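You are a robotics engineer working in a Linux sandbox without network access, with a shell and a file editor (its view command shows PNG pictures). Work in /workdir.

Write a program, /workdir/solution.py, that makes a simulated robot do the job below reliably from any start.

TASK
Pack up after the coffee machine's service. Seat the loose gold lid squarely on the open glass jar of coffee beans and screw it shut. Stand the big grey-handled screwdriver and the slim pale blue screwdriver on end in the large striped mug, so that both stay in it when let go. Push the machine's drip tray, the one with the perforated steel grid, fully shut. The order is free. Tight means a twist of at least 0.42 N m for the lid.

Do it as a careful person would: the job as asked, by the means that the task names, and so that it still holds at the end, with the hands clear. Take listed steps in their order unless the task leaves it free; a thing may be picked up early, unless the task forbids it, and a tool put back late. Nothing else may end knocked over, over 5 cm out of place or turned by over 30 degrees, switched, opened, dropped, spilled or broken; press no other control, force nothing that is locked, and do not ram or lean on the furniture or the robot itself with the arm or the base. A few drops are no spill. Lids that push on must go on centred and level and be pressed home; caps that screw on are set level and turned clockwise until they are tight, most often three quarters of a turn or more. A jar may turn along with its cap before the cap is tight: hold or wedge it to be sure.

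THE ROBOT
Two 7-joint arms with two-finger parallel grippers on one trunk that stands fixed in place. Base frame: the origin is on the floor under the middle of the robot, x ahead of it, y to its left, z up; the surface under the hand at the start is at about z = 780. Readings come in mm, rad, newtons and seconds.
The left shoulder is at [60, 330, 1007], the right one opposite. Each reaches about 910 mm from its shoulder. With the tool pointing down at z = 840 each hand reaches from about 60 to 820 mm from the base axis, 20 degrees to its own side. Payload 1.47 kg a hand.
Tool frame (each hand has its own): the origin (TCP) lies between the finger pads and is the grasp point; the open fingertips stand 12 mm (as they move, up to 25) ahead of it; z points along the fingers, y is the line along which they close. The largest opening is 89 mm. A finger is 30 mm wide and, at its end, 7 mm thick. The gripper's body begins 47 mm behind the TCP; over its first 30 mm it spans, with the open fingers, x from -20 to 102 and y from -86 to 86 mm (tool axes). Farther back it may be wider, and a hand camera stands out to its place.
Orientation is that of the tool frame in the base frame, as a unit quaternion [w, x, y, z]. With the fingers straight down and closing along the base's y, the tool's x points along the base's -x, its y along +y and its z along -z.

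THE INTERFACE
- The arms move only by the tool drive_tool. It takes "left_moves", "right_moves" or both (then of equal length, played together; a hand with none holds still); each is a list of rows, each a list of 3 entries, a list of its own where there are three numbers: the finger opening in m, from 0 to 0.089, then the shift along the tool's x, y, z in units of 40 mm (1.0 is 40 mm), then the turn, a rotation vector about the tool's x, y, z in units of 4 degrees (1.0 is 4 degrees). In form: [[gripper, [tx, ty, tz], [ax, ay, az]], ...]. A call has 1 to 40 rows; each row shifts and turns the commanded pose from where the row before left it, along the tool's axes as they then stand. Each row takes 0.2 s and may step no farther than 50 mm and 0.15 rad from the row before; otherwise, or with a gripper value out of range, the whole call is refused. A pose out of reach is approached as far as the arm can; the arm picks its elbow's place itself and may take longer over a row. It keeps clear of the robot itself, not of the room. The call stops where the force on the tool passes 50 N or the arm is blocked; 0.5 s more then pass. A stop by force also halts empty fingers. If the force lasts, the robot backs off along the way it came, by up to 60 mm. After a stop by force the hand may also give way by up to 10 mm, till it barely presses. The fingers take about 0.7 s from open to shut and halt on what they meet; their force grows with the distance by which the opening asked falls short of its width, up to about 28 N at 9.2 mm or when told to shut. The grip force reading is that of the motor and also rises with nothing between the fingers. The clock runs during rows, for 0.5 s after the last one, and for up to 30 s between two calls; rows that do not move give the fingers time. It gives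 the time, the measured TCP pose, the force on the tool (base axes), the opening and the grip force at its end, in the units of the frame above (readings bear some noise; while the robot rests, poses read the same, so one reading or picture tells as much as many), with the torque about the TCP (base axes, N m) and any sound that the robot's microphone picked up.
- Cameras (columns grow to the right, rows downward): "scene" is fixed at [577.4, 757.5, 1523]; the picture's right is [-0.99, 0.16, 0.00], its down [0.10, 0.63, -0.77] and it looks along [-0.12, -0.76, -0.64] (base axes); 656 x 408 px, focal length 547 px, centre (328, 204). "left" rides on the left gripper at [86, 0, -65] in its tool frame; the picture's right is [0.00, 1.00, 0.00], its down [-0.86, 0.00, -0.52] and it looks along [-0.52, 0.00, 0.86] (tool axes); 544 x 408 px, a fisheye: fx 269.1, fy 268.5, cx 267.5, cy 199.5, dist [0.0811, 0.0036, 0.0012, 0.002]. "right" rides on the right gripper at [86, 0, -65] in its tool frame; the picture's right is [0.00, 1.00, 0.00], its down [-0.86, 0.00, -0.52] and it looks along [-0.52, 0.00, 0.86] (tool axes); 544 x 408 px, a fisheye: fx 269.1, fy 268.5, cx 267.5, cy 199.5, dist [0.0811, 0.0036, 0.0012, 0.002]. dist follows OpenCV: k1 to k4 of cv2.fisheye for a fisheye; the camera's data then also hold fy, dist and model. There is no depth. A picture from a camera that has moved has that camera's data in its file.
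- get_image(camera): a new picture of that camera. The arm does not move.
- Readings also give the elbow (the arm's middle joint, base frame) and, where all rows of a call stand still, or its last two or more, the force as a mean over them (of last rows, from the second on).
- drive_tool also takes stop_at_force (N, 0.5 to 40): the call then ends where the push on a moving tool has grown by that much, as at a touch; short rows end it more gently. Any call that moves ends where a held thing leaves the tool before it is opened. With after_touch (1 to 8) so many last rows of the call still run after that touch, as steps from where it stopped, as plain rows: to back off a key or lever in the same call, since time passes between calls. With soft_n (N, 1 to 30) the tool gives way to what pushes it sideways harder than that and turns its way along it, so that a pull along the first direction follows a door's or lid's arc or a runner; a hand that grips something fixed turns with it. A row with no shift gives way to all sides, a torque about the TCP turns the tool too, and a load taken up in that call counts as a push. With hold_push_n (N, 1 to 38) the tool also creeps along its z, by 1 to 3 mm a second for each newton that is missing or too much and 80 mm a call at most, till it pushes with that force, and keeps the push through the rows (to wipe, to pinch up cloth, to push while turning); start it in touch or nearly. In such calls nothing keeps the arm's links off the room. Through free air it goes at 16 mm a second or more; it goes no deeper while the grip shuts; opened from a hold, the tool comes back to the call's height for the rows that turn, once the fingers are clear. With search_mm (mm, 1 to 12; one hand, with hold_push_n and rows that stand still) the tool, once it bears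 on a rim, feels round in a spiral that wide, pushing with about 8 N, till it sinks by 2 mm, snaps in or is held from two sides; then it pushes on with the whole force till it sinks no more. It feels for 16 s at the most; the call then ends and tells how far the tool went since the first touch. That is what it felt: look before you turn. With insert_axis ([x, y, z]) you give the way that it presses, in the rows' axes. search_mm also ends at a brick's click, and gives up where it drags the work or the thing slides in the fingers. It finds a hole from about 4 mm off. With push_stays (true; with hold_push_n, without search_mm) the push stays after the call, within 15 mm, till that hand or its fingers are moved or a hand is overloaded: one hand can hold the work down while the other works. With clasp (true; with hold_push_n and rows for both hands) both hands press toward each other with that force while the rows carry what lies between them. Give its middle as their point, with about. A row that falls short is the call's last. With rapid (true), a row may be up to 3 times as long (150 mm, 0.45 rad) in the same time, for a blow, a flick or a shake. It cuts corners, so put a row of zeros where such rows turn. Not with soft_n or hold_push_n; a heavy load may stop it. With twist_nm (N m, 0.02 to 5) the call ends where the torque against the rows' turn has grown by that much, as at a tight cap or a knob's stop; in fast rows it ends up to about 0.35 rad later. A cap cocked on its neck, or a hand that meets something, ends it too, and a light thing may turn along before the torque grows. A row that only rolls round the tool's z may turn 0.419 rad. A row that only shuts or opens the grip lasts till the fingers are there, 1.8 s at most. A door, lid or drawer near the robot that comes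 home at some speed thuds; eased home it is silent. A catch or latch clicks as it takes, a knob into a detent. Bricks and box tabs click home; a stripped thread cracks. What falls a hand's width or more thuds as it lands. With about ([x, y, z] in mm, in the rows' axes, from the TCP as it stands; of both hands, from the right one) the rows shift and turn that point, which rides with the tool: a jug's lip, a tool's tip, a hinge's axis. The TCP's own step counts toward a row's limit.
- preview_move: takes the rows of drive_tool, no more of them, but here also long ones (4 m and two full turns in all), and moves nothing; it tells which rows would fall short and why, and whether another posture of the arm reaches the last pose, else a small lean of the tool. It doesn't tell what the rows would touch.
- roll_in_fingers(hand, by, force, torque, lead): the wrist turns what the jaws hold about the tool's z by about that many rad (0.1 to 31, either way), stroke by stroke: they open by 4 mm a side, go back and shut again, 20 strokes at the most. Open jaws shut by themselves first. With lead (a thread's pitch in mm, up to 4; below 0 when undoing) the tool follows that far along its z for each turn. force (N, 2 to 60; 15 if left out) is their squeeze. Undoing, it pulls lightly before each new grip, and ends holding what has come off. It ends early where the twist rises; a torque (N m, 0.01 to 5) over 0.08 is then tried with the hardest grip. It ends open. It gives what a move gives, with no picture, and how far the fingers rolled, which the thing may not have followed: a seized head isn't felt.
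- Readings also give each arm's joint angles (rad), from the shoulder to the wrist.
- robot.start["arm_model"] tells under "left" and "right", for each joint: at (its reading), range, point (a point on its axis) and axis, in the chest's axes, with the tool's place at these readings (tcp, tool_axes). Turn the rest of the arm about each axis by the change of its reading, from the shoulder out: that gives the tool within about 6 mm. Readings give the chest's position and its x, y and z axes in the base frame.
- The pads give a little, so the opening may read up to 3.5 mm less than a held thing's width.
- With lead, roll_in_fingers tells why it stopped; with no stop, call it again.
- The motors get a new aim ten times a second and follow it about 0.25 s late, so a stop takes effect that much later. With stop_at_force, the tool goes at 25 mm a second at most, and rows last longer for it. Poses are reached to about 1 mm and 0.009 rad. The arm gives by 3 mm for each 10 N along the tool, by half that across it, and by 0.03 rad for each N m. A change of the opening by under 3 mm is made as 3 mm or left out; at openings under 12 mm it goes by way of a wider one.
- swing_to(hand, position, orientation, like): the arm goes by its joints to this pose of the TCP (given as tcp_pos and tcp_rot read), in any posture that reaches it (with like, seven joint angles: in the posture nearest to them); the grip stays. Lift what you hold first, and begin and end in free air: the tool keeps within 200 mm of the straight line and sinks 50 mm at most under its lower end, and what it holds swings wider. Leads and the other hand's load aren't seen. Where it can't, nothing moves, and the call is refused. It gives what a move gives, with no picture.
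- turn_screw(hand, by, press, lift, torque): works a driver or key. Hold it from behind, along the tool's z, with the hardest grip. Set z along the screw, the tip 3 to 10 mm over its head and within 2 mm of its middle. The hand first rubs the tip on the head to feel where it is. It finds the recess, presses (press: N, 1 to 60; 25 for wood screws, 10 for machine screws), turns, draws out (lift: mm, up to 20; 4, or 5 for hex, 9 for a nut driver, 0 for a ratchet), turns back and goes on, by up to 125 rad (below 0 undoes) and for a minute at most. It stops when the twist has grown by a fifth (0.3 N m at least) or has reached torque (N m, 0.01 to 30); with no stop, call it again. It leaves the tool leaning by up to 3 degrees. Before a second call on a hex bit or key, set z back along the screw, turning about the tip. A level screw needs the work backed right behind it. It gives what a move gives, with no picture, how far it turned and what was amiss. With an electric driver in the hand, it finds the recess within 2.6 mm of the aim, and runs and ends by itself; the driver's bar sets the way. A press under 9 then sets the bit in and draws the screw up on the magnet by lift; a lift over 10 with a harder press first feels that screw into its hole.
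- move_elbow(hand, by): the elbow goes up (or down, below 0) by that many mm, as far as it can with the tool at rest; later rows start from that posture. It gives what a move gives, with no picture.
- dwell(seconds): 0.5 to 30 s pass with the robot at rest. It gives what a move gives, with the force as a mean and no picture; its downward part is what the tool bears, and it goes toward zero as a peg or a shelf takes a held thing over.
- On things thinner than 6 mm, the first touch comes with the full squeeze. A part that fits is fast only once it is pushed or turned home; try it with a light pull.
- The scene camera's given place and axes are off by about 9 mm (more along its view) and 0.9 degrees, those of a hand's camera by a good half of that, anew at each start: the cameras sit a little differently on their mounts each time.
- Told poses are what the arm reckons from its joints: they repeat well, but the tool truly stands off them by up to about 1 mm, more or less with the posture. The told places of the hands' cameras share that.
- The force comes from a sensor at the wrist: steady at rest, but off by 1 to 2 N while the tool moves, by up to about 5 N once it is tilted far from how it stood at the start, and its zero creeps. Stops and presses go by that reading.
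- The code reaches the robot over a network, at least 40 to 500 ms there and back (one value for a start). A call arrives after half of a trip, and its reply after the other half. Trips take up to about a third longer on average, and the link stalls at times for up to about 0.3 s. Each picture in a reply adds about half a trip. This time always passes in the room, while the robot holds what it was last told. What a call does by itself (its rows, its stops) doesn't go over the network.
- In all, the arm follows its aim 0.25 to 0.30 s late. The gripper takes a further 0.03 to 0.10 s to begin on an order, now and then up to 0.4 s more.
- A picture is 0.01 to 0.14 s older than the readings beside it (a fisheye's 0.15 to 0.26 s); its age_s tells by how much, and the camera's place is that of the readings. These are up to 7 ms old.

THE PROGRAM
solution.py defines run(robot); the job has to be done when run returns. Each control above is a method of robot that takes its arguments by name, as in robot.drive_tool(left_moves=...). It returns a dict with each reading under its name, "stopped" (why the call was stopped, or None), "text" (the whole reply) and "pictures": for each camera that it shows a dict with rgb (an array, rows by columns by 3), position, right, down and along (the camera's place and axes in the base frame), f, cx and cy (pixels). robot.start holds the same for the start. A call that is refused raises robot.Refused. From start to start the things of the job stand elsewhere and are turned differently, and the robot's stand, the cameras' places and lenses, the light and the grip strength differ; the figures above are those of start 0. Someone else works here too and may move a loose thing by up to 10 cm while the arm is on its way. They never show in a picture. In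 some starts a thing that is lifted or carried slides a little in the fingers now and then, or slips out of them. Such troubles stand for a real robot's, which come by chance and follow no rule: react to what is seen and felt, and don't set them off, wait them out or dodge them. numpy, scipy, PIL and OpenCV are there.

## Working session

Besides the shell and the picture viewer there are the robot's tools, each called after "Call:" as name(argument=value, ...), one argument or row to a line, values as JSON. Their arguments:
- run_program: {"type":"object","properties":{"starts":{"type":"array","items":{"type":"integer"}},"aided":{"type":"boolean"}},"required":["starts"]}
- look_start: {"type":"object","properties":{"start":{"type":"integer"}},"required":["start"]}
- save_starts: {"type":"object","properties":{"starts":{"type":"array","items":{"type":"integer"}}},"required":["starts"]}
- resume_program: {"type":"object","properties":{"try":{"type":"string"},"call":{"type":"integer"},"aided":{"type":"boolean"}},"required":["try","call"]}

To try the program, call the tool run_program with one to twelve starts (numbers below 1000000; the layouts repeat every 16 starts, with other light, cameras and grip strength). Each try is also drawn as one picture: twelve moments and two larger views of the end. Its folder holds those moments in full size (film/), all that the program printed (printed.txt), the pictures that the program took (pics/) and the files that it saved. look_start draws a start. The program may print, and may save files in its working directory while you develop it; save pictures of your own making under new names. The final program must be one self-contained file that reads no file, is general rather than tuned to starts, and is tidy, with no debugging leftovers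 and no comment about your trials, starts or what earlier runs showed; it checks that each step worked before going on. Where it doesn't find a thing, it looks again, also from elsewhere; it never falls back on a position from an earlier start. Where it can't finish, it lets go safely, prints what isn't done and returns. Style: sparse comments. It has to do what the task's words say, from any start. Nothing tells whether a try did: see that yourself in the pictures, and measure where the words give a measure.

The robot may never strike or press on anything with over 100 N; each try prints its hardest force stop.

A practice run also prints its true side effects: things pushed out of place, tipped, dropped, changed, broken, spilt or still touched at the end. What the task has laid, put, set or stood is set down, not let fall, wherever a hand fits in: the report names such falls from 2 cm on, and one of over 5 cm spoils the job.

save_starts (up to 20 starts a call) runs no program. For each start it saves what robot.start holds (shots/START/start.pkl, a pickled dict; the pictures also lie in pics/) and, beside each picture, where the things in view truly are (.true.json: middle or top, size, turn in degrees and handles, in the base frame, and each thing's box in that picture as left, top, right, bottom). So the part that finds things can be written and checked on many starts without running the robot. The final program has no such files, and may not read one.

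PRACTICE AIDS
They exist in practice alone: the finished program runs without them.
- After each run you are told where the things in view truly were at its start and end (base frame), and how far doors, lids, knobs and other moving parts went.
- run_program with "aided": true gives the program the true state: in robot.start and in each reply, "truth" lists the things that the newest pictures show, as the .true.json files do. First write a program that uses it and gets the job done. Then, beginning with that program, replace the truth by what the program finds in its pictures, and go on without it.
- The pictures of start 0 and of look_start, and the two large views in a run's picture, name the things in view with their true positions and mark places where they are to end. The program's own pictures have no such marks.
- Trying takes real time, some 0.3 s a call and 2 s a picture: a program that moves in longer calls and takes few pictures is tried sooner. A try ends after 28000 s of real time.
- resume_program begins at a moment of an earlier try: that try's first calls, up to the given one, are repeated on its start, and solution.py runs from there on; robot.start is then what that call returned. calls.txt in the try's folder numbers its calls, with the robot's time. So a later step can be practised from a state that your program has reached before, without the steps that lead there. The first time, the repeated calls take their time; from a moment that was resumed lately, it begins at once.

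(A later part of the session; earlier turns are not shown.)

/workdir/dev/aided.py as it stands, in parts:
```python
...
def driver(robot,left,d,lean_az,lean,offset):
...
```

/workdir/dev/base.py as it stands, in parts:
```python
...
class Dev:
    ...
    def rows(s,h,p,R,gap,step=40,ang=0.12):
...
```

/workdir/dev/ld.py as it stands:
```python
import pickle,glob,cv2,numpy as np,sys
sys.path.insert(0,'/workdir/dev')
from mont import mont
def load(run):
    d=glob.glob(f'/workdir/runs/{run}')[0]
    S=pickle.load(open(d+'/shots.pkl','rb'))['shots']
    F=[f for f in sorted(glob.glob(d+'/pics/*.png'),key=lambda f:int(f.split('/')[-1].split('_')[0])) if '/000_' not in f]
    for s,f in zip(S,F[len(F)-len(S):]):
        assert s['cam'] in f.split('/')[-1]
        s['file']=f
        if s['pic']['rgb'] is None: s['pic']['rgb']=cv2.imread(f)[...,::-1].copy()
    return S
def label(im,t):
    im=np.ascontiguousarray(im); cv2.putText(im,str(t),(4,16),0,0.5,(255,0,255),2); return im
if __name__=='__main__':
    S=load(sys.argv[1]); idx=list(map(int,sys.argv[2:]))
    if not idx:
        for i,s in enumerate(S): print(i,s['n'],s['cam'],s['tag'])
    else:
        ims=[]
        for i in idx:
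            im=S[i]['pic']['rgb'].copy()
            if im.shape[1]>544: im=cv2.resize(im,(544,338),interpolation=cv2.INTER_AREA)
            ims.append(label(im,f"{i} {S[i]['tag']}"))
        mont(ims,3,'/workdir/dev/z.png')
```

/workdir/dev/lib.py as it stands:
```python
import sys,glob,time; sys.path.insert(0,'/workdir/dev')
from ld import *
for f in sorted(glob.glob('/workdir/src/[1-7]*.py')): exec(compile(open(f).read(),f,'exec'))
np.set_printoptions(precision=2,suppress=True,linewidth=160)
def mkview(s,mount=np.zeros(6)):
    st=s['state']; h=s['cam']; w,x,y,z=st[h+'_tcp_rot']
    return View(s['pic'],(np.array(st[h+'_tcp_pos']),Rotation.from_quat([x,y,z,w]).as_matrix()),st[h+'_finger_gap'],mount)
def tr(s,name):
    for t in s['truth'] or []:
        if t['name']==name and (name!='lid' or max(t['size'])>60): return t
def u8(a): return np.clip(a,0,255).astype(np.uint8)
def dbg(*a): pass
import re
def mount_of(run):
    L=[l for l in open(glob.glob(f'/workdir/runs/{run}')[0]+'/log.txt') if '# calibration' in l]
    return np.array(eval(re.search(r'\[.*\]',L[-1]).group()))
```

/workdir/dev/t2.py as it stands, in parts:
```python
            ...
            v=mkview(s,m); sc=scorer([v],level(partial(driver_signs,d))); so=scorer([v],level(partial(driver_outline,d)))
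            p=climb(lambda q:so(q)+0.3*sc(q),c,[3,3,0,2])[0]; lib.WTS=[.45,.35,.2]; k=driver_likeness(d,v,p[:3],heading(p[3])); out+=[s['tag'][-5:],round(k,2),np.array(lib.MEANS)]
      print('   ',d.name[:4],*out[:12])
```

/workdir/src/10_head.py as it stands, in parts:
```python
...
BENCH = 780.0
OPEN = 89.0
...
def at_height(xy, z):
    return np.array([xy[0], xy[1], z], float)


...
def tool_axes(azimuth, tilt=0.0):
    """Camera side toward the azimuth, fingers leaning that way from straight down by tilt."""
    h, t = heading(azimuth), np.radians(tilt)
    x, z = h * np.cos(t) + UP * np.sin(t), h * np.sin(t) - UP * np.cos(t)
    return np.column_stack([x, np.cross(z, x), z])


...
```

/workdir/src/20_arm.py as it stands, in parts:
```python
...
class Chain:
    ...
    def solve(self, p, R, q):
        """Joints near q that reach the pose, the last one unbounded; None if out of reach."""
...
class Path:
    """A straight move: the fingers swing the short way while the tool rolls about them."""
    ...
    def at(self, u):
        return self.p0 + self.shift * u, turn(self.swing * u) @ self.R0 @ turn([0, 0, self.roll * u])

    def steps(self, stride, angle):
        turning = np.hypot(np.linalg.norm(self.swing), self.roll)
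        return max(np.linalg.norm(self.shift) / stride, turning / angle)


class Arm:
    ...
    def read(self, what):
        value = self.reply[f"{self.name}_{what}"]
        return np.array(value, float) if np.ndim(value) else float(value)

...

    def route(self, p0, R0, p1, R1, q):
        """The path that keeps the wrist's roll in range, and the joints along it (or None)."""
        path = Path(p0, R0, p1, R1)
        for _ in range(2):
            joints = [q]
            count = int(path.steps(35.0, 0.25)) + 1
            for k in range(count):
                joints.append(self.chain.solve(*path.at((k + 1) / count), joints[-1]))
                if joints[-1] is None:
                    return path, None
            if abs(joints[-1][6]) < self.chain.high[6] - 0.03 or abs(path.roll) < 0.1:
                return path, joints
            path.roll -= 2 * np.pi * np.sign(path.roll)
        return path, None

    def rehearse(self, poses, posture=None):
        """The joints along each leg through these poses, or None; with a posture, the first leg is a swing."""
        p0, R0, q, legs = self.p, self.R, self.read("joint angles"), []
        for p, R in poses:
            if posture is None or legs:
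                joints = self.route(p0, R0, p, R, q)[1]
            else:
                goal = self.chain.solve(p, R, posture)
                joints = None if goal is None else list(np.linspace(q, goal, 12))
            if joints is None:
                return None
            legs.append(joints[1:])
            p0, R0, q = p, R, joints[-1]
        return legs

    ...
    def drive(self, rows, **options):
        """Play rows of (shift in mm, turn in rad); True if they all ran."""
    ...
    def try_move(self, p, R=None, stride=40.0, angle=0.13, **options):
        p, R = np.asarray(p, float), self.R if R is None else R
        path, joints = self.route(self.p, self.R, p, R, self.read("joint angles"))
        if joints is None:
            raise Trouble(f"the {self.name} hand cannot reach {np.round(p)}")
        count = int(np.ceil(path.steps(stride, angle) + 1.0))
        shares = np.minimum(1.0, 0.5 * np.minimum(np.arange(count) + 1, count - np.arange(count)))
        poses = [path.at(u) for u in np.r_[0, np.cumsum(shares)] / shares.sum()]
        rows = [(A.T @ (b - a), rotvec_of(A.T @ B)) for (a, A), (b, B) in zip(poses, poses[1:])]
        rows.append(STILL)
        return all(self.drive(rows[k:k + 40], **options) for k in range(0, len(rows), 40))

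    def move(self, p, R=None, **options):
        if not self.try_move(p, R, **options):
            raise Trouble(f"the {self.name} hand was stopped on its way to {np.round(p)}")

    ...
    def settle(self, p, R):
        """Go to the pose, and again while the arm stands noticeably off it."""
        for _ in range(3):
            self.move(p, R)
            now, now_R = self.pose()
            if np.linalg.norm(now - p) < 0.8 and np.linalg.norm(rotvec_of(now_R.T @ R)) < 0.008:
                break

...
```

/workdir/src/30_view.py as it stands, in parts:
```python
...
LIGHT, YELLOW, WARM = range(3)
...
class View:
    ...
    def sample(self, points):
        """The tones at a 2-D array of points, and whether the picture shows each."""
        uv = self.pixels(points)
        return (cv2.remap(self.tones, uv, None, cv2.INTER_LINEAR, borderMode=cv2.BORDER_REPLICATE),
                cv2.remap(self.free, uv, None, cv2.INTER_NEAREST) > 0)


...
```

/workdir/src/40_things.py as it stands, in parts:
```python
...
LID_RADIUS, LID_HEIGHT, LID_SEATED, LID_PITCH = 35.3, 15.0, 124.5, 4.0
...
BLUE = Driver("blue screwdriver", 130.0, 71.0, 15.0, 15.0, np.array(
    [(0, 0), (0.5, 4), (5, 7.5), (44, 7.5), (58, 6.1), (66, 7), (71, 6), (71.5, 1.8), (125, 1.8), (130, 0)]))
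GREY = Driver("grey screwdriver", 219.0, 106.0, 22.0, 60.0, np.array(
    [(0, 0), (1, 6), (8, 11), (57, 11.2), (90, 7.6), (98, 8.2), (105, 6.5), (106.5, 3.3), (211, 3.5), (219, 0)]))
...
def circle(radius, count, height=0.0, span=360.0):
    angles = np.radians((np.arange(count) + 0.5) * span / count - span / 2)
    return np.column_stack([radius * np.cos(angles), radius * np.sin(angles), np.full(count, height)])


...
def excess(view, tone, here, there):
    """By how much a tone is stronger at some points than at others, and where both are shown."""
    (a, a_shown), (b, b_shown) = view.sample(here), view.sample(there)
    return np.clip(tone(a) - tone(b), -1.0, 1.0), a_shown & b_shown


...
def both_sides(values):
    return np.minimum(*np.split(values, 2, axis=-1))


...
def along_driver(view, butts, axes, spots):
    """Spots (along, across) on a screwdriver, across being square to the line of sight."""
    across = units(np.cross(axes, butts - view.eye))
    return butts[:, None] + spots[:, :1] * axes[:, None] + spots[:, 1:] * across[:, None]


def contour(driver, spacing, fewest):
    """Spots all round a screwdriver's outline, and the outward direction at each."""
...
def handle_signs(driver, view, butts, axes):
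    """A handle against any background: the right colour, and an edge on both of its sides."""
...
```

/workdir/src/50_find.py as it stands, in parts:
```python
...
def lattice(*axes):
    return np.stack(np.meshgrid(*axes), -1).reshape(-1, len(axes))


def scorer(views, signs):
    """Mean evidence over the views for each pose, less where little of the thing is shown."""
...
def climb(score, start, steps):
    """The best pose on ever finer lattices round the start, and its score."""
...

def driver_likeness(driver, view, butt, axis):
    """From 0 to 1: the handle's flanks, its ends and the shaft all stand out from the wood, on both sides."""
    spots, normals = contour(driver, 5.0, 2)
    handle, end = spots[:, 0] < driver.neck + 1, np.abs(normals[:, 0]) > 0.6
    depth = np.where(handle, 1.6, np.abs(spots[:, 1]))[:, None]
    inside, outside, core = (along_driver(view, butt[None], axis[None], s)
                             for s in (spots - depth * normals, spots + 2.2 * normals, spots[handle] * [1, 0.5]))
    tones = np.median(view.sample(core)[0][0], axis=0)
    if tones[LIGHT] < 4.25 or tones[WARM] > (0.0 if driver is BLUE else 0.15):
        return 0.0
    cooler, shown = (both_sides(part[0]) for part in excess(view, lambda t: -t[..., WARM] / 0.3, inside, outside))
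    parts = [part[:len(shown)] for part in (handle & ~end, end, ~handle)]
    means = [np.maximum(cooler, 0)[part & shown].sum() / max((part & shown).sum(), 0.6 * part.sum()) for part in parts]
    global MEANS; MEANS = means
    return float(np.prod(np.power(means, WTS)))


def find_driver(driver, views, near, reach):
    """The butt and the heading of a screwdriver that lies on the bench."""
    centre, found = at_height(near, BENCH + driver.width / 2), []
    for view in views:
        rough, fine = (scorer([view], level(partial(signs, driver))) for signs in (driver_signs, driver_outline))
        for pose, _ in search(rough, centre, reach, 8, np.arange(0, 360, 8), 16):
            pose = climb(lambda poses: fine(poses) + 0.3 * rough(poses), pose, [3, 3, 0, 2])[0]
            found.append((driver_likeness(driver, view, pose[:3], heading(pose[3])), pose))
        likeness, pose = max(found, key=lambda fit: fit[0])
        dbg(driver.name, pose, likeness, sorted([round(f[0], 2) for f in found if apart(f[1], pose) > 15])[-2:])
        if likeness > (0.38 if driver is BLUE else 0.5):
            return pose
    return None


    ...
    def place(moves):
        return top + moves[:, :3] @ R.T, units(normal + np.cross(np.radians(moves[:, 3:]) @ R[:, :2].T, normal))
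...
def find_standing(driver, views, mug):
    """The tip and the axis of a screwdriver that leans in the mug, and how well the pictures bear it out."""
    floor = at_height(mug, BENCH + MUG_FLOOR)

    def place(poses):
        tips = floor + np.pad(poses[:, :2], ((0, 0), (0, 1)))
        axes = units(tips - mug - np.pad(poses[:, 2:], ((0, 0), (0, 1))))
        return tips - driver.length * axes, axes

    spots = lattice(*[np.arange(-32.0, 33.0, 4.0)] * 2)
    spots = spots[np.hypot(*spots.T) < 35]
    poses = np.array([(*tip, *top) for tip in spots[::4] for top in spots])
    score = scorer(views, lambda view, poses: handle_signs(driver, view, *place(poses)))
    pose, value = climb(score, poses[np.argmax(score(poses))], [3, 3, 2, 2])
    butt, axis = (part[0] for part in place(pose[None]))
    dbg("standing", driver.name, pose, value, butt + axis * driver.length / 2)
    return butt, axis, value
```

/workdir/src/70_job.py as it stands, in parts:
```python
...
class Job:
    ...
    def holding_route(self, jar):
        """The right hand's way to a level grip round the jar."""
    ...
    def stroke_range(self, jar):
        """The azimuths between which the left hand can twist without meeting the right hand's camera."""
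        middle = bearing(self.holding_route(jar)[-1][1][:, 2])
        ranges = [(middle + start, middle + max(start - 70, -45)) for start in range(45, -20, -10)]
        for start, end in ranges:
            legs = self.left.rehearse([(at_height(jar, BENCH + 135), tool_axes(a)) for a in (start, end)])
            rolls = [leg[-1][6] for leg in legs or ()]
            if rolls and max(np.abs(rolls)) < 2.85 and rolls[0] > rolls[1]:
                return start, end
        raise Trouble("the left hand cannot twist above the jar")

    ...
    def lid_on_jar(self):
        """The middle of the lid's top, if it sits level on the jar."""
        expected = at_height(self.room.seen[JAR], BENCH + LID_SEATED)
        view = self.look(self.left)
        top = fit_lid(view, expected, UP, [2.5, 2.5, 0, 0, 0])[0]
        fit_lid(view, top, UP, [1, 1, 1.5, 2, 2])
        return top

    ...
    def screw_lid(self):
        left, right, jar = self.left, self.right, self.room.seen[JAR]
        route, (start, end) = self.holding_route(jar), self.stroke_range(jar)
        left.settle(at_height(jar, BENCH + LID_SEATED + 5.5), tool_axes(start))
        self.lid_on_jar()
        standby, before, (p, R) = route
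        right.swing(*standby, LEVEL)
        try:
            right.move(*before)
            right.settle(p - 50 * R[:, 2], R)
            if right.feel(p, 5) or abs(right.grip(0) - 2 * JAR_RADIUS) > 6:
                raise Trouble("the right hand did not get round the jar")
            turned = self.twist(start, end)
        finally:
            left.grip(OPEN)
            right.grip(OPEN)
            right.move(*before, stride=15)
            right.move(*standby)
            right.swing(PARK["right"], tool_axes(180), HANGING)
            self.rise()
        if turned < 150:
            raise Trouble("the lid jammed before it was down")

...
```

```bash
cd /workdir && python3 - <<'E'
s=open('src/50_find.py').read()
a=s.index('def driver_likeness'); b=s.index('def find_driver')
s=s[:a]+'''def driver_likeness(driver, view, butt, axis):
    """From 0 to 1: the handle's flanks, its ends and the shaft must all stand out from the wood."""
    spots, normals = contour(driver, 5.0, 2)
    handle, end = spots[:, 0] < driver.neck + 1, np.abs(normals[:, 0]) > 0.6
    depth = np.where(handle, 1.6, np.abs(spots[:, 1]))[:, None]
    inside, outside, core = (along_driver(view, butt[None], axis[None], s)
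                             for s in (spots - depth * normals, spots + 2.5 * normals, spots[handle] * [1, 0.5]))
    tones = np.median(view.sample(core)[0][0], axis=0)
    if tones[LIGHT] < 4.25 or tones[WARM] > (0.0 if driver is BLUE else 0.15):
        return 0.0
    cooler, shown = (part[0] for part in excess(view, lambda tones: -tones[..., WARM] / 0.3, inside, outside))
    cooler = np.maximum(np.where(handle, np.tile(both_sides(cooler), 2), cooler), 0)
    means = [cooler[part & shown].sum() / max((part & shown).sum(), 0.6 * part.sum())
             for part in (handle & ~end, handle & end, ~handle)]
    return float(np.prod(np.power(means, [0.45, 0.3, 0.25])))


'''+s[b:]
s=s.replace("if likeness > (0.38 if driver is BLUE else 0.5):","if likeness > 0.45:")
a=s.index('    spots = lattice(*[np.arange(-32.0'); b=s.index('    butt, axis = (part[0] for part in place(pose')
s=s[:a]+'''    tips = np.vstack([circle(radius, count) for radius, count in ((0, 1), (10, 8), (20, 16), (30, 24))])
    tops = np.vstack([circle(radius, 60) for radius in (22, 27, 32)])
    poses = np.array([(*tip[:2], *top[:2]) for tip in tips for top in tops])
    score = scorer(views, lambda view, poses: handle_signs(driver, view, *place(poses)))
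    pose, value = max((climb(score, pose, [3, 3, 1.5, 1.5]) for pose in poses[np.argsort(-score(poses))[:8]]),
                      key=lambda fit: fit[1])
'''+s[b:]
open('src/50_find.py','w').write(s)

s=open('src/20_arm.py').read()
a=s.index('    def route'); b=s.index('    def rehearse')
s=s[:a]+'''    def follow(self, path, q):
        joints = [q]
        count = int(path.steps(35.0, 0.25)) + 1
        for k in range(count):
            joints.append(self.chain.solve(*path.at((k + 1) / count), joints[-1]))
            if joints[-1] is None:
                return None
        return joints

    def route(self, p0, R0, p1, R1, q):
        """The path that keeps the wrist's roll best in range, and the joints along it (or None)."""
        path = Path(p0, R0, p1, R1)
        joints = self.follow(path, q)
        if joints is None or abs(joints[-1][6]) < self.chain.high[6] - 0.25 or abs(path.roll) < 0.3:
            return path, joints
        other = Path(p0, R0, p1, R1)
        other.roll -= 2 * np.pi * np.sign(path.roll)
        others = self.follow(other, q)
        if others and abs(others[-1][6]) < abs(joints[-1][6]):
            path, joints = other, others
        return path, joints if abs(joints[-1][6]) < self.chain.high[6] else None

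'''+s[b:]
s=s.replace("        return all(self.drive(rows[k:k + 40], **options) for k in range(0, len(rows), 40))","""        ok = all(self.drive(rows[k:k + 40], **options) for k in range(0, len(rows), 40))
        if ok and np.abs(joints[-1] - self.read("joint angles")).max() > 0.15: dbg("joints", joints[0], joints[-1], self.read("joint angles"))
        return ok""")
open('src/20_arm.py','w').write(s)

s=open('src/70_job.py').read()
s=s.replace('''            legs = self.left.rehearse([(at_height(jar, BENCH + 135), tool_axes(a)) for a in (start, end)])
            rolls = [leg[-1][6] for leg in legs or ()]
            if rolls and max(np.abs(rolls)) < 2.85 and rolls[0] > rolls[1]:''','''            legs = self.left.rehearse([(at_height(jar, BENCH + 135), tool_axes(a)) for a in (start, end)])
            rolls = [leg[-1][6] for leg in legs or ()]
            if rolls and -2.7 < rolls[1] < rolls[0] < 2.55:''')
s=s.replace("for start in range(45, -20, -10)","for start in range(45, -30, -10)")
s=s.replace('''        route, (start, end) = self.holding_route(jar), self.stroke_range(jar)
        left.settle(at_height(jar, BENCH + LID_SEATED + 5.5), tool_axes(start))
        self.lid_on_jar()
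''','''        start, end = self.stroke_range(jar)
        left.gap = OPEN
        left.move(at_height(jar, BENCH + LID_SEATED + 8), tool_axes(start))
        route = self.holding_route(self.lid_on_jar())
''')
open('src/70_job.py','w').write(s)
E
cd dev; sed -i 's/lib.WTS=\[.45,.35,.2\]; //; s/,np.array(lib.MEANS)//' t2.py; python3 t2.py; cat > t.py <<'E'
from lib import *
import lib
M=pickle.load(open('/workdir/dev/mounts.pkl','rb'))
out=[]
lib.dbg=lambda n,p,l,o: out.append((n[:4],round(l,2),o[-1:]))
for run in M:
    S=load(run); sp=[s for s in S if 'spot' in s['tag']]
    if not sp: continue
    out.clear()
    for d,ss in ((BLUE,sp[:1]),(GREY,sp[2:3]),(BLUE,sp[2:3])):
        for s in ss: find_driver(d,[mkview(s,M[run])],(700,150),170)
    print(run,*out)
E
python3 t.py
```

```text
013_start0 empty 0.25 - 0.45 -
013_start0 blue 0.67 [ 3. -6.  3.] 0.43 -
013_start0 both 0.74 [ 2. -4.  2.] 0.65 [ 5. -2.  4.]
    blue sight 0.79 nfirm 0.75
    grey sight 0.72 nfirm 0.68
014_start17 empty 0.3 - 0.43 -
014_start17 blue 0.64 [-2. -4.  2.] 0.47 -
014_start17 both 0.65 [-2. -7.  4.] 0.47 [-35.  -7.  12.]
    blue sight 0.68 sight 0.66 sight 0.71 nfirm 0.74
    grey sight 0.72 nfirm 0.64 sight 0.77 nfirm 0.68 sight 0.73 nfirm 0.66
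014_start22 empty 0.41 - 0.62 -
014_start22 blue 0.7 [ 3. -2.  2.] 0.42 -
014_start22 both 0.69 [ 3. -3.  2.] 0.65 [3. 2. 5.]
    blue sight 0.78 nfirm 0.8
    grey sight 0.72 nfirm 0.63 sight 0.69 nfirm 0.62
014_start26 empty 0.35 - 0.65 -
014_start26 blue 0.72 [ 3. -4.  3.] 0.43 -
014_start26 both 0.8 [ 3. -4.  2.] 0.66 [ 5. -1.  2.]
    blue sight 0.88 nfirm 0.88
    grey sight 0.78 nfirm 0.72
008_start0 ('blue', 0.75, [0.47]) ('grey', 0.71, [0.26]) ('blue', 0.37, [0.25])
010_start1 ('blue', 0.77, [0.44]) ('grey', 0.78, [0.21]) ('blue', 0.37, [0.26])
010_start2 ('blue', 0.76, [0.52]) ('grey', 0.81, [0.2]) ('blue', 0.33, [0.27])
010_start3 ('blue', 0.75, [0.43]) ('grey', 0.73, [0.34]) ('blue', 0.57, [0.34])
010_start5 ('blue', 0.8, [0.44]) ('grey', 0.75, [0.31]) ('blue', 0.45, [0.35])
010_start10 ('blue', 0.84, [0.47]) ('grey', 0.77, [0.29]) ('blue', 0.49, [0.24])
011_start14 ('blue', 0.79, [0.52]) ('grey', 0.78, [0.15]) ('blue', 0.35, [0.29])
011_start15 ('blue', 0.73, [0.34]) ('grey', 0.72, [0.28]) ('blue', 0.37, [0.26])
011_start7 ('blue', 0.81, [0.43]) ('grey', 0.84, [0.32]) ('blue', 0.44, [0.26])
011_start9 ('blue', 0.8, [0.4]) ('grey', 0.72, [0.3]) ('blue', 0.37, [0.24])
```

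```bash
cd /workdir && cat build.sh && wc -l src/*.py && cat src/10_head.py src/20_arm.py src/25_hand.py
```

```text
#!/bin/bash
cd /workdir && cat src/[1-8]*.py src/90_debug.py > solution.py && python3 -c "import ast;ast.parse(open('solution.py').read())" && wc -l solution.py
   69 src/10_head.py
  173 src/20_arm.py
   25 src/25_hand.py
  131 src/30_view.py
  175 src/40_things.py
  139 src/50_find.py
   74 src/60_room.py
  471 src/70_job.py
   54 src/90_debug.py
 1311 total
"""Pack up after the coffee machine's service: shut the tray, close the jar, mug the drivers.

Lengths are in mm and, unless said otherwise, in the base frame.
"""
from collections import namedtuple
from functools import partial
from itertools import combinations

import cv2
import numpy as np
from scipy.optimize import least_squares
from scipy.spatial.transform import Rotation

UP = np.array([0.0, 0.0, 1.0])
STILL = (np.zeros(3), np.zeros(3))
BENCH = 780.0
OPEN = 89.0


class Trouble(Exception):
    """A step did not work out."""


def unit(v):
    v = np.asarray(v, float)
    return v / np.linalg.norm(v)


def turn(rotvec):
    return cv2.Rodrigues(np.asarray(rotvec, float))[0]


def rotvec_of(R):
    return Rotation.from_matrix(R).as_rotvec()


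def heading(degrees):
    a = np.radians(degrees)
    return np.array([np.cos(a), np.sin(a), 0.0])


def bearing(v):
    return float(np.degrees(np.arctan2(v[1], v[0])))


def wrap(degrees):
    return (degrees + 180.0) % 360.0 - 180.0


def at_height(xy, z):
    return np.array([xy[0], xy[1], z], float)


def apart(a, b):
    return float(np.hypot(a[0] - b[0], a[1] - b[1]))


def tool_axes(azimuth, tilt=0.0):
    """Camera side toward the azimuth, fingers leaning that way from straight down by tilt."""
    h, t = heading(azimuth), np.radians(tilt)
    x, z = h * np.cos(t) + UP * np.sin(t), h * np.sin(t) - UP * np.cos(t)
    return np.column_stack([x, np.cross(z, x), z])


def tip_reach(gap):
    """How far the fingertips stand ahead of the TCP; they swing on 55 mm links."""
    return np.sqrt(55.0 ** 2 - (35.5 - (OPEN - gap) / 2) ** 2) - 30.0


# ---------------------------------------------------------------- arms

class Chain:
    """Kinematics of one arm, from the model in robot.start."""

    def __init__(self, start, name):
        model = start["arm_model"][name]
        chest, axes = np.array(start["chest position"]), np.array(start["chest axes"]).T
        self.rest = np.array(model["at"])
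        self.low, self.high = np.array(model["range"]).T
        self.points = np.array(model["point"]) @ axes.T + chest
        self.axes = np.array([unit(axes @ a) for a in model["axis"]])
        self.tcp = axes @ model["tcp"] + chest
        self.tool = Rotation.from_matrix(axes @ np.array(model["tool_axes"]).T).as_matrix()

    def forward(self, q):
        R, t, points, axes = np.eye(3), np.zeros(3), [], []
        for point, axis, angle in zip(self.points, self.axes, q - self.rest):
            points.append(R @ point + t)
            axes.append(R @ axis)
            step = turn(axis * angle)
            R, t = R @ step, t + R @ (point - step @ point)
        return R @ self.tcp + t, R @ self.tool, np.array(points), np.array(axes)

    def solve(self, p, R, q):
        """Joints near q that reach the pose, the last one unbounded; None if out of reach."""
        q = np.array(q, float)
        for _ in range(25):
            now, now_R, points, axes = self.forward(q)
            miss = np.r_[(p - now) / 300, cv2.Rodrigues(R @ now_R.T)[0].ravel()]
            if np.linalg.norm(miss) < 3e-3:
                return q
            J = np.vstack([np.cross(axes, now - points).T / 300, axes.T])
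            step = J.T @ np.linalg.solve(J @ J.T + 1e-3 * np.eye(6), miss)
            q += step * min(1.0, 0.3 / np.abs(step).max())
            q[:6] = np.clip(q[:6], self.low[:6] + 0.06, self.high[:6] - 0.06)
        return None


class Path:
    """A straight move: the fingers swing the short way while the tool rolls about them."""

    def __init__(self, p0, R0, p1, R1):
        self.p0, self.R0, self.shift = p0, R0, p1 - p0
        axis = np.cross(R0[:, 2], R1[:, 2])
        sine = np.linalg.norm(axis)
        self.swing = axis / max(sine, 1e-9) * np.arctan2(sine, R0[:, 2] @ R1[:, 2])
        self.roll = rotvec_of((turn(self.swing) @ R0).T @ R1)[2]

    def at(self, u):
        return self.p0 + self.shift * u, turn(self.swing * u) @ self.R0 @ turn([0, 0, self.roll * u])

    def steps(self, stride, angle):
        turning = np.hypot(np.linalg.norm(self.swing), self.roll)
        return max(np.linalg.norm(self.shift) / stride, turning / angle)


class Arm:
    """One arm. p, R and gap are what it was last told; reply is what it last reported."""

    def __init__(self, robot, name):
        self.robot, self.name = robot, name
        self.chain = Chain(robot.start, name)
        self.reply = robot.start
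        self.p, self.R = self.pose()
        self.gap = min(OPEN, self.read("finger_gap"))

    def read(self, what):
        value = self.reply[f"{self.name}_{what}"]
        return np.array(value, float) if np.ndim(value) else float(value)

    def pose(self):
        w, x, y, z = self.read("tcp_rot")
        return self.read("tcp_pos"), Rotation.from_quat([x, y, z, w]).as_matrix()

    def follow(self, path, q):
        joints = [q]
        count = int(path.steps(35.0, 0.25)) + 1
        for k in range(count):
            joints.append(self.chain.solve(*path.at((k + 1) / count), joints[-1]))
            if joints[-1] is None:
                return None
        return joints

    def route(self, p0, R0, p1, R1, q):
        """The path that keeps the wrist's roll best in range, and the joints along it (or None)."""
        path = Path(p0, R0, p1, R1)
        joints = self.follow(path, q)
        if joints is None or abs(joints[-1][6]) < self.chain.high[6] - 0.25 or abs(path.roll) < 0.3:
            return path, joints
        other = Path(p0, R0, p1, R1)
        other.roll -= 2 * np.pi * np.sign(path.roll)
        others = self.follow(other, q)
        if others and abs(others[-1][6]) < abs(joints[-1][6]):
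            path, joints = other, others
        return path, joints if abs(joints[-1][6]) < self.chain.high[6] else None

    def rehearse(self, poses, posture=None):
        """The joints along each leg through these poses, or None; with a posture, the first leg is a swing."""
        p0, R0, q, legs = self.p, self.R, self.read("joint angles"), []
        for p, R in poses:
            if posture is None or legs:
                joints = self.route(p0, R0, p, R, q)[1]
            else:
                goal = self.chain.solve(p, R, posture)
                joints = None if goal is None else list(np.linspace(q, goal, 12))
            if joints is None:
                return None
            legs.append(joints[1:])
            p0, R0, q = p, R, joints[-1]
        return legs

    def swing(self, p, R, posture):
        """Go by the joints to a pose, in the posture nearest to the given one."""
        x, y, z, w = Rotation.from_matrix(R).as_quat()
        like = self.chain.solve(p, R, posture)
        self.reply = self.robot.swing_to(hand=self.name, position=p.tolist(), orientation=[float(v) for v in (w, x, y, z)],
                                         like=[float(v) for v in (posture if like is None else like)])
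        self.p, self.R = self.pose()
        if np.linalg.norm(self.p - p) > 10:
            raise Trouble(f"the {self.name} arm was stopped in its swing")

    def drive(self, rows, **options):
        """Play rows of (shift in mm, turn in rad); True if they all ran."""
        moves = [[self.gap / 1000, [float(v) / 40 for v in shift], [float(np.degrees(v)) / 4 for v in spin]]
                 for shift, spin in rows]
        self.reply = self.robot.drive_tool(**{self.name + "_moves": moves}, **options)
        p, R = self.pose()
        if self.reply["stopped"] or "out of reach" in self.reply["text"]:
            self.p, self.R = p, R
            return False
        for shift, spin in rows:
            self.p, self.R = self.p + self.R @ shift, self.R @ turn(spin)
        if np.linalg.norm(self.read("ft_force")) < 4.0:
            self.p, self.R = (self.p + p) / 2, self.R @ turn(rotvec_of(self.R.T @ R) / 2)
        return True

    def try_move(self, p, R=None, stride=40.0, angle=0.13, **options):
        p, R = np.asarray(p, float), self.R if R is None else R
        path, joints = self.route(self.p, self.R, p, R, self.read("joint angles"))
        if joints is None:
            raise Trouble(f"the {self.name} hand cannot reach {np.round(p)}")
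        count = int(np.ceil(path.steps(stride, angle) + 1.0))
        shares = np.minimum(1.0, 0.5 * np.minimum(np.arange(count) + 1, count - np.arange(count)))
        poses = [path.at(u) for u in np.r_[0, np.cumsum(shares)] / shares.sum()]
        rows = [(A.T @ (b - a), rotvec_of(A.T @ B)) for (a, A), (b, B) in zip(poses, poses[1:])]
        rows.append(STILL)
        ok = all(self.drive(rows[k:k + 40], **options) for k in range(0, len(rows), 40))
        if ok and np.abs(joints[-1] - self.read("joint angles")).max() > 0.15: dbg("joints", joints[0], joints[-1], self.read("joint angles"))
        return ok

    def move(self, p, R=None, **options):
        if not self.try_move(p, R, **options):
            raise Trouble(f"the {self.name} hand was stopped on its way to {np.round(p)}")

    def feel(self, p, force, R=None, stride=4.0):
        """Creep toward p; True if the tool met something on the way."""
        return not self.try_move(p, R, stride=stride, angle=0.03, stop_at_force=force)

    def settle(self, p, R):
        """Go to the pose, and again while the arm stands noticeably off it."""
        for _ in range(3):
            self.move(p, R)
            now, now_R = self.pose()
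            if np.linalg.norm(now - p) < 0.8 and np.linalg.norm(rotvec_of(now_R.T @ R)) < 0.008:
                break

    def grip(self, gap):
        self.gap = float(gap)
        self.drive([STILL] * 2)
        return self.read("finger_gap")


# ---------------------------------------------------------------- the gripper's shape

def hand_boxes(gap):
    """The gripper as boxes in the tool frame, each a pair of opposite corners."""
    half, tip = gap / 2, tip_reach(gap)
    knuckle = 0.37 * gap + 53
    finger = [((-15, half, tip - 16), (15, half + 8, tip)),
              ((-15, half, tip - 42), (15, half + 17, tip - 16)),
              ((-16, half + 4, tip - 58), (16, half + 26, tip - 36)),
              ((-16, min(half + 10, 30), -76), (16, knuckle, tip - 52))]
    body = [((-26, -52, -75), (26, 52, -47)),
            ((-38, -52, -150), (38, 52, -75)),
            ((-58, -25, -122), (-35, 25, -80)),
            ((-42, -42, -215), (42, 42, -150)),
            ((30, -10, -120), (75, 10, -85)),
            ((70, -16, -100), (105, 16, -58))]
    finger = np.array(finger, float)
    return np.concatenate([finger, finger * [1, -1, 1], body])


def box_points(box, spacing):
    sides = [np.linspace(a, b, int(abs(b - a) / spacing) + 2) for a, b in zip(*box)]
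    return np.stack(np.meshgrid(*sides), -1).reshape(-1, 3)
```

```bash
cd /workdir && cat src/30_view.py src/40_things.py
```

```text
# ---------------------------------------------------------------- pictures

LIGHT, YELLOW, WARM = range(3)
TONES = np.array([[1 / 3, 1 / 3, 1 / 3], [-0.58, 1.0, -0.42], [1.0, 0.0, -1.0]], np.float32)


class View:
    """A hand camera's picture as three tones; wood and grey things both have no yellow.

    A mount is the camera's true pose against its told one: mm, then turns in 1/500 rad.
    """

    def __init__(self, picture, hand, gap, mount):
        self.tones = np.log(blur(picture["rgb"], 0.5) + 12) @ TONES.T
        self.focus = np.float32([picture["f"], picture["fy"]])
        self.middle = np.float32([picture["cx"], picture["cy"]])
        self.dist = np.r_[picture["dist"][::-1], 1.0].astype(np.float32)
        axes = np.column_stack([picture[k] for k in ("right", "down", "along")])
        self.told = np.array(picture["position"], float), Rotation.from_matrix(axes).as_matrix()
        self.hand, self.gap = hand, gap
        self.remount(mount)

    def pose(self, mount):
        return self.told[0] + self.told[1] @ mount[:3], self.told[1] @ turn(mount[3:] / 500)

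    def remount(self, mount):
        self.eye, self.axes = self.pose(mount)
        self.free = np.pad(np.ones(np.array(self.tones.shape[:2]) - 6, np.uint8), 3)
        for box in hand_boxes(self.gap)[:9]:
            self.hide(box_points(box, 15.0) @ self.hand[1].T + self.hand[0])

    def hide(self, points):
        cv2.fillConvexPoly(self.free, cv2.convexHull(self.pixels(points).astype(np.int32)), 0)

    def pixels(self, points):
        c = ((points - self.eye) @ self.axes).astype(np.float32)
        off = np.hypot(c[..., 0], c[..., 1]) + 1e-6
        angle = np.minimum(np.arctan2(off, c[..., 2]), 1.5)
        scale = angle * np.polyval(self.dist, angle ** 2) / off
        return self.middle + self.focus * c[..., :2] * scale[..., None]

    def sample(self, points):
        """The tones at a 2-D array of points, and whether the picture shows each."""
        uv = self.pixels(points)
        return (cv2.remap(self.tones, uv, None, cv2.INTER_LINEAR, borderMode=cv2.BORDER_REPLICATE),
                cv2.remap(self.free, uv, None, cv2.INTER_NEAREST) > 0)


def level_grid(centre, half, step):
    """A level square of points; rows run along y and columns along x."""
    span = np.arange(-round(half / step), round(half / step) + 1) * step
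    x, y = np.meshgrid(span, span)
    return np.stack([x, y, 0 * x], -1) + centre


def blur(image, sigma):
    return cv2.GaussianBlur(np.asarray(image, np.float32), (0, 0), sigma)


def grain(view, grid):
    """The bench's texture seen from straight above, evened out in brightness and contrast."""
    tones, shown = view.sample(grid)
    detail = blur(tones[..., LIGHT], 0.7) - blur(tones[..., LIGHT], 4.0)
    sight = view.eye - grid
    steep = sight[..., 2] > 0.55 * np.linalg.norm(sight, axis=-1)
    return detail / np.sqrt(blur(detail ** 2, 6.0) + 2e-4), shown & steep


def peak(score):
    """Where a score map peaks (column, row), to a fraction, and its curvature there."""
    _, _, _, (c, r) = cv2.minMaxLoc(score)
    if not (0 < r < score.shape[0] - 1 and 0 < c < score.shape[1] - 1):
        return None
    s = score[r - 1:r + 2, c - 1:c + 2].astype(float)
    mixed = (s[0, 2] + s[2, 0] - s[0, 0] - s[2, 2]) / 4
    bend = np.array([[2 * s[1, 1] - s[1, 0] - s[1, 2], mixed], [mixed, 2 * s[1, 1] - s[0, 1] - s[2, 1]]])
    if np.linalg.eigvalsh(bend)[0] < 0.004:
        return None
    return np.array([c, r]) + np.linalg.solve(bend, [(s[1, 2] - s[1, 0]) / 2, (s[2, 1] - s[0, 1]) / 2]), bend


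def matches(first, second, grid, reach):
    """Bench spots in two grain pictures that show the same, with a weight matrix for each."""
    (a, a_shown), (b, b_shown), half = first, second, 18
    step = grid[0, 1, 0] - grid[0, 0, 0]
    usable = cv2.erode((a_shown & b_shown).astype(np.uint8), np.ones((2 * half + 1,) * 2, np.uint8))
    found, wide = [], half + reach
    for r in range(wide, len(grid) - wide, 22):
        for c in range(wide, len(grid) - wide, 22):
            if usable[r, c]:
                score = cv2.matchTemplate(b[r - wide:r + wide + 1, c - wide:c + wide + 1],
                                          a[r - half:r + half + 1, c - half:c + half + 1], cv2.TM_CCOEFF_NORMED)
                top = peak(score) if score.max() > 0.6 else None
                if top:
                    shift = np.r_[(top[0] - reach) * step, 0]
                    found.append((grid[r, c], grid[r, c] + shift, np.linalg.cholesky(top[1] / 0.1).T))
    return found


def calibrate(views, centre):
    """The camera's mount that makes the views agree on the wood grain round a spot on the bench."""
    mount, grid = np.zeros(6), level_grid(centre, 330, 1.25)
    for view in views:
        view.remount(mount)
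    for reach in (24, 4):
        grains = [grain(view, grid) for view in views]
        links = []
        for i, j in combinations(range(len(views)), 2):
            found = matches(grains[i], grains[j], grid, reach)
            if found:
                a, b, weight = map(np.array, zip(*found))
                links.append((i, j, (a - views[i].eye) @ views[i].axes, (b - views[j].eye) @ views[j].axes, weight))

        def misses(x):
            poses = [view.pose(x) for view in views]

            def spots(k, rays):
                rays = rays @ poses[k][1].T
                return poses[k][0][:2] + rays[:, :2] * ((centre[2] - poses[k][0][2]) / rays[:, 2:])
            return np.concatenate([x / 8] + [
                np.einsum("nij,nj->ni", weight, spots(i, a) - spots(j, b)).ravel() for i, j, a, b, weight in links])

        for scale in (5.0, 0.7):
            fit = least_squares(misses, mount, loss="cauchy", f_scale=scale)
            mount = fit.x
        for view in views:
            view.remount(mount)
    dbg("calibration", mount, np.median(np.abs(fit.fun[6:])), len(fit.fun) // 2)
    return mount, int(np.sum(np.abs(fit.fun[6:]) < 1.0)) // 2


# ---------------------------------------------------------------- what the things look like

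TRAY, LID, JAR, MUG = "drip tray", "lid", "bean jar", "striped mug"
LID_RADIUS, LID_HEIGHT, LID_SEATED, LID_PITCH = 35.3, 15.0, 124.5, 4.0
JAR_RADIUS, RING_RADIUS, RING_HEIGHT = 42.0, 33.4, 104.0
MUG_RADIUS, MUG_HEIGHT, MUG_FLOOR = 40.0, 91.0, 5.0
GRID_HEIGHT = 34.0

# profile: (distance from the butt, radius); neck: where the handle ends; grip: where it is taken
Driver = namedtuple("Driver", "name length neck width grip profile")
BLUE = Driver("blue screwdriver", 130.0, 71.0, 15.0, 15.0, np.array(
    [(0, 0), (0.5, 4), (5, 7.5), (44, 7.5), (58, 6.1), (66, 7), (71, 6), (71.5, 1.8), (125, 1.8), (130, 0)]))
GREY = Driver("grey screwdriver", 219.0, 106.0, 22.0, 60.0, np.array(
    [(0, 0), (1, 6), (8, 11), (57, 11.2), (90, 7.6), (98, 8.2), (105, 6.5), (106.5, 3.3), (211, 3.5), (219, 0)]))


def ramp(value, low, high):
    return np.clip((value - low) / (high - low), 0.0, 1.0)


def circle(radius, count, height=0.0, span=360.0):
    angles = np.radians((np.arange(count) + 0.5) * span / count - span / 2)
    return np.column_stack([radius * np.cos(angles), radius * np.sin(angles), np.full(count, height)])


def units(vectors):
    return vectors / np.linalg.norm(vectors, axis=-1, keepdims=True)


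def placed(points, origins, xs, zs=UP):
    """Points given in a thing's own axes, for many poses of the thing."""
    ys = units(np.cross(zs, xs))
    return origins[:, None] + points @ np.stack([xs, ys, np.cross(xs, ys)], 1)


def golden(tones):
    return np.maximum(ramp(tones[..., YELLOW], 0.03, 0.11), 0.7 * ramp(tones[..., LIGHT], 5.46, 5.54))


def neutral(tones):
    return ramp(tones[..., WARM], 0.3, 0.05)


def bluish(tones):
    return ramp(tones[..., WARM], 0.02, -0.08)


def light(tones):
    return tones[..., LIGHT]


def excess(view, tone, here, there):
    """By how much a tone is stronger at some points than at others, and where both are shown."""
    (a, a_shown), (b, b_shown) = view.sample(here), view.sample(there)
    return np.clip(tone(a) - tone(b), -1.0, 1.0), a_shown & b_shown


def edges(view, inside, outside):
    """How sharply the picture changes across an outline."""
    (a, a_shown), (b, b_shown) = view.sample(inside), view.sample(outside)
    change = np.linalg.norm((a - b) * np.float32([1.0, 3.0, 1.2]), axis=-1)
    return np.sqrt(np.minimum(change, 1.0)), a_shown & b_shown


def both_sides(values):
    return np.minimum(*np.split(values, 2, axis=-1))


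def joined(*signs):
    return tuple(np.hstack(part) for part in zip(*signs))


# Each of the following takes many poses of a thing and gives evidence for each of them.

def lid_signs(view, tops):
    return excess(view, golden, tops[:, None] + np.vstack([circle(30, 16), circle(15, 8)]),
                  tops[:, None] + np.vstack([circle(42, 16), circle(47, 8)]))


def lid_outline(view, tops, normals=UP):
    """The top's rounded rim, and the skirt's lower edge on the side that faces the camera."""
    xs = units(np.cross(normals, np.cross(view.eye - tops, normals)))
    rims = (np.vstack([circle(LID_RADIUS + d, 72), circle(LID_RADIUS + d, 24, -LID_HEIGHT, 120)]) for d in (-0.6, 0.6))
    return edges(view, *(placed(rim, tops, xs, normals) for rim in rims))


def jar_signs(view, rings):
    ring = rings[:, None] + circle(RING_RADIUS, 20)
    return joined(*(excess(view, golden, ring, rings[:, None] + circle(RING_RADIUS + d, 20)) for d in (-7, 7)))


def jar_outline(view, rings):
    """The gold ring under the jar's thread is a wire 4 mm thick: it has two edges."""
    wire = rings[:, None] + circle(RING_RADIUS, 72)
    across = units(np.cross(np.cross(UP, circle(1, 72)), wire - view.eye))
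    return joined(*(edges(view, wire + side * 1.4 * across, wire + side * 2.6 * across) for side in (-1, 1)))


def mug_signs(view, rims):
    """A pale mouth, and on the side that faces the camera a yellow band between pale ones."""
    xs = units((view.eye - rims) * [1, 1, 0] + 1e-6)
    band, above, below = (placed(circle(MUG_RADIUS, 6, z - MUG_HEIGHT, 110), rims, xs) for z in (51, 70, 30))
    stripes, shown = joined(excess(view, golden, band, above), excess(view, golden, band, below))
    facing = np.linalg.norm((view.eye - rims)[:, :2], axis=1) > MUG_RADIUS + 0.25 * (view.eye - rims)[:, 2]
    mouth = rims[:, None] + circle(33, 10)
    pale, pale_shown = view.sample(mouth)
    return joined((stripes, shown & facing[:, None]), (neutral(pale) * ramp(light(pale), 3.8, 4.4) - 0.3, pale_shown),
                  mug_lip(view, rims))


def mug_lip(view, rims):
    lip, outside = rims[:, None] + circle(37, 12), rims[:, None] + circle(46, 12)
    return excess(view, lambda tones: neutral(tones) * ramp(light(tones), 4.3, 5.1), lip, outside)


def mug_outline(view, rims):
    return edges(view, *(rims[:, None] + circle(MUG_RADIUS + d, 72) for d in (-1.0, 1.0)))


def along_driver(view, butts, axes, spots):
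    """Spots (along, across) on a screwdriver, across being square to the line of sight."""
    across = units(np.cross(axes, butts - view.eye))
    return butts[:, None] + spots[:, :1] * axes[:, None] + spots[:, 1:] * across[:, None]


def contour(driver, spacing, fewest):
    """Spots all round a screwdriver's outline, and the outward direction at each."""
    spots, normals = [], []
    for a, b in zip(driver.profile, driver.profile[1:]):
        count = max(fewest, round(np.linalg.norm(b - a) / spacing))
        spots += [a + (b - a) * (k + 0.5) / count for k in range(count)]
        normals += [unit([a[1] - b[1], b[0] - a[0]])] * count
    return tuple(np.vstack([part, np.multiply(part, [1, -1])]) for part in (spots, normals))


def driver_signs(driver, view, butts, axes):
    spots, normals = contour(driver, 18.0, 0)
    spots, normals = np.vstack([spots, [(0, 0)] * 2]), np.vstack([normals, [(-1, 0), (-2, 0)]])
    handle = spots[:, 0] < driver.neck
    inside = np.column_stack([np.maximum(spots[:, 0], 6), 0.35 * spots[:, 1] * handle])

    def tone(tones):
        return np.where(handle & (driver is BLUE), bluish(tones), neutral(tones))
    return excess(view, tone, *(along_driver(view, butts, axes, s) for s in (inside, spots + 6 * normals)))


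def driver_outline(driver, view, butts, axes):
    spots, normals = contour(driver, 5.0, 3)
    return edges(view, *(along_driver(view, butts, axes, spots + d * normals) for d in (-0.7, 0.7)))


def handle_signs(driver, view, butts, axes):
    """A handle against any background: the right colour, and an edge on both of its sides."""
    spots, normals = contour(driver, 5.0, 2)
    spots, normals = spots[spots[:, 0] < driver.neck], normals[spots[:, 0] < driver.neck]
    inside, outside = (along_driver(view, butts, axes, spots + d * normals) for d in (-2.0, 2.0))
    tones = view.sample(along_driver(view, butts, axes, (spots - 2 * normals) * [1, 0.4]))[0]
    colour = bluish(tones) * ramp(light(tones), 4.4, 4.8) if driver is BLUE else (
        neutral(tones) * ramp(tones[..., YELLOW], -0.01, 0.02) * ramp(light(tones), 3.3, 3.8))
    sharp, shown = edges(view, inside, outside)
    return both_sides(sharp * colour), both_sides(shown)


def tray_signs(view, fronts, axes):
    """The steel grid: two big dark holes behind the middle of its bowed front."""
    holes = np.repeat([(29.0, -15.5, 0), (29.0, 15.5, 0)], 8, axis=0)
    rings = np.tile(circle(1, 8), (2, 1))
    y, x = np.linspace(-95, 95, 8), np.array([35.0, 55.0, 75.0, 95.0])
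    bow = np.column_stack([4 + 16 * (y / 108) ** 2, y, 0 * y])
    sides = np.column_stack([np.r_[x, x], np.repeat([-1.0, 1.0], 4), np.zeros(8)])
    steel = np.vstack([holes + 13 * rings, bow + [4, 0, 0], sides * [1, 104, 1]])
    dark = np.vstack([holes + 5 * rings, bow - [5, 0, 0], sides * [1, 112, 1]])
    return excess(view, light, placed(steel, fronts, axes), placed(dark, fronts, axes))
```

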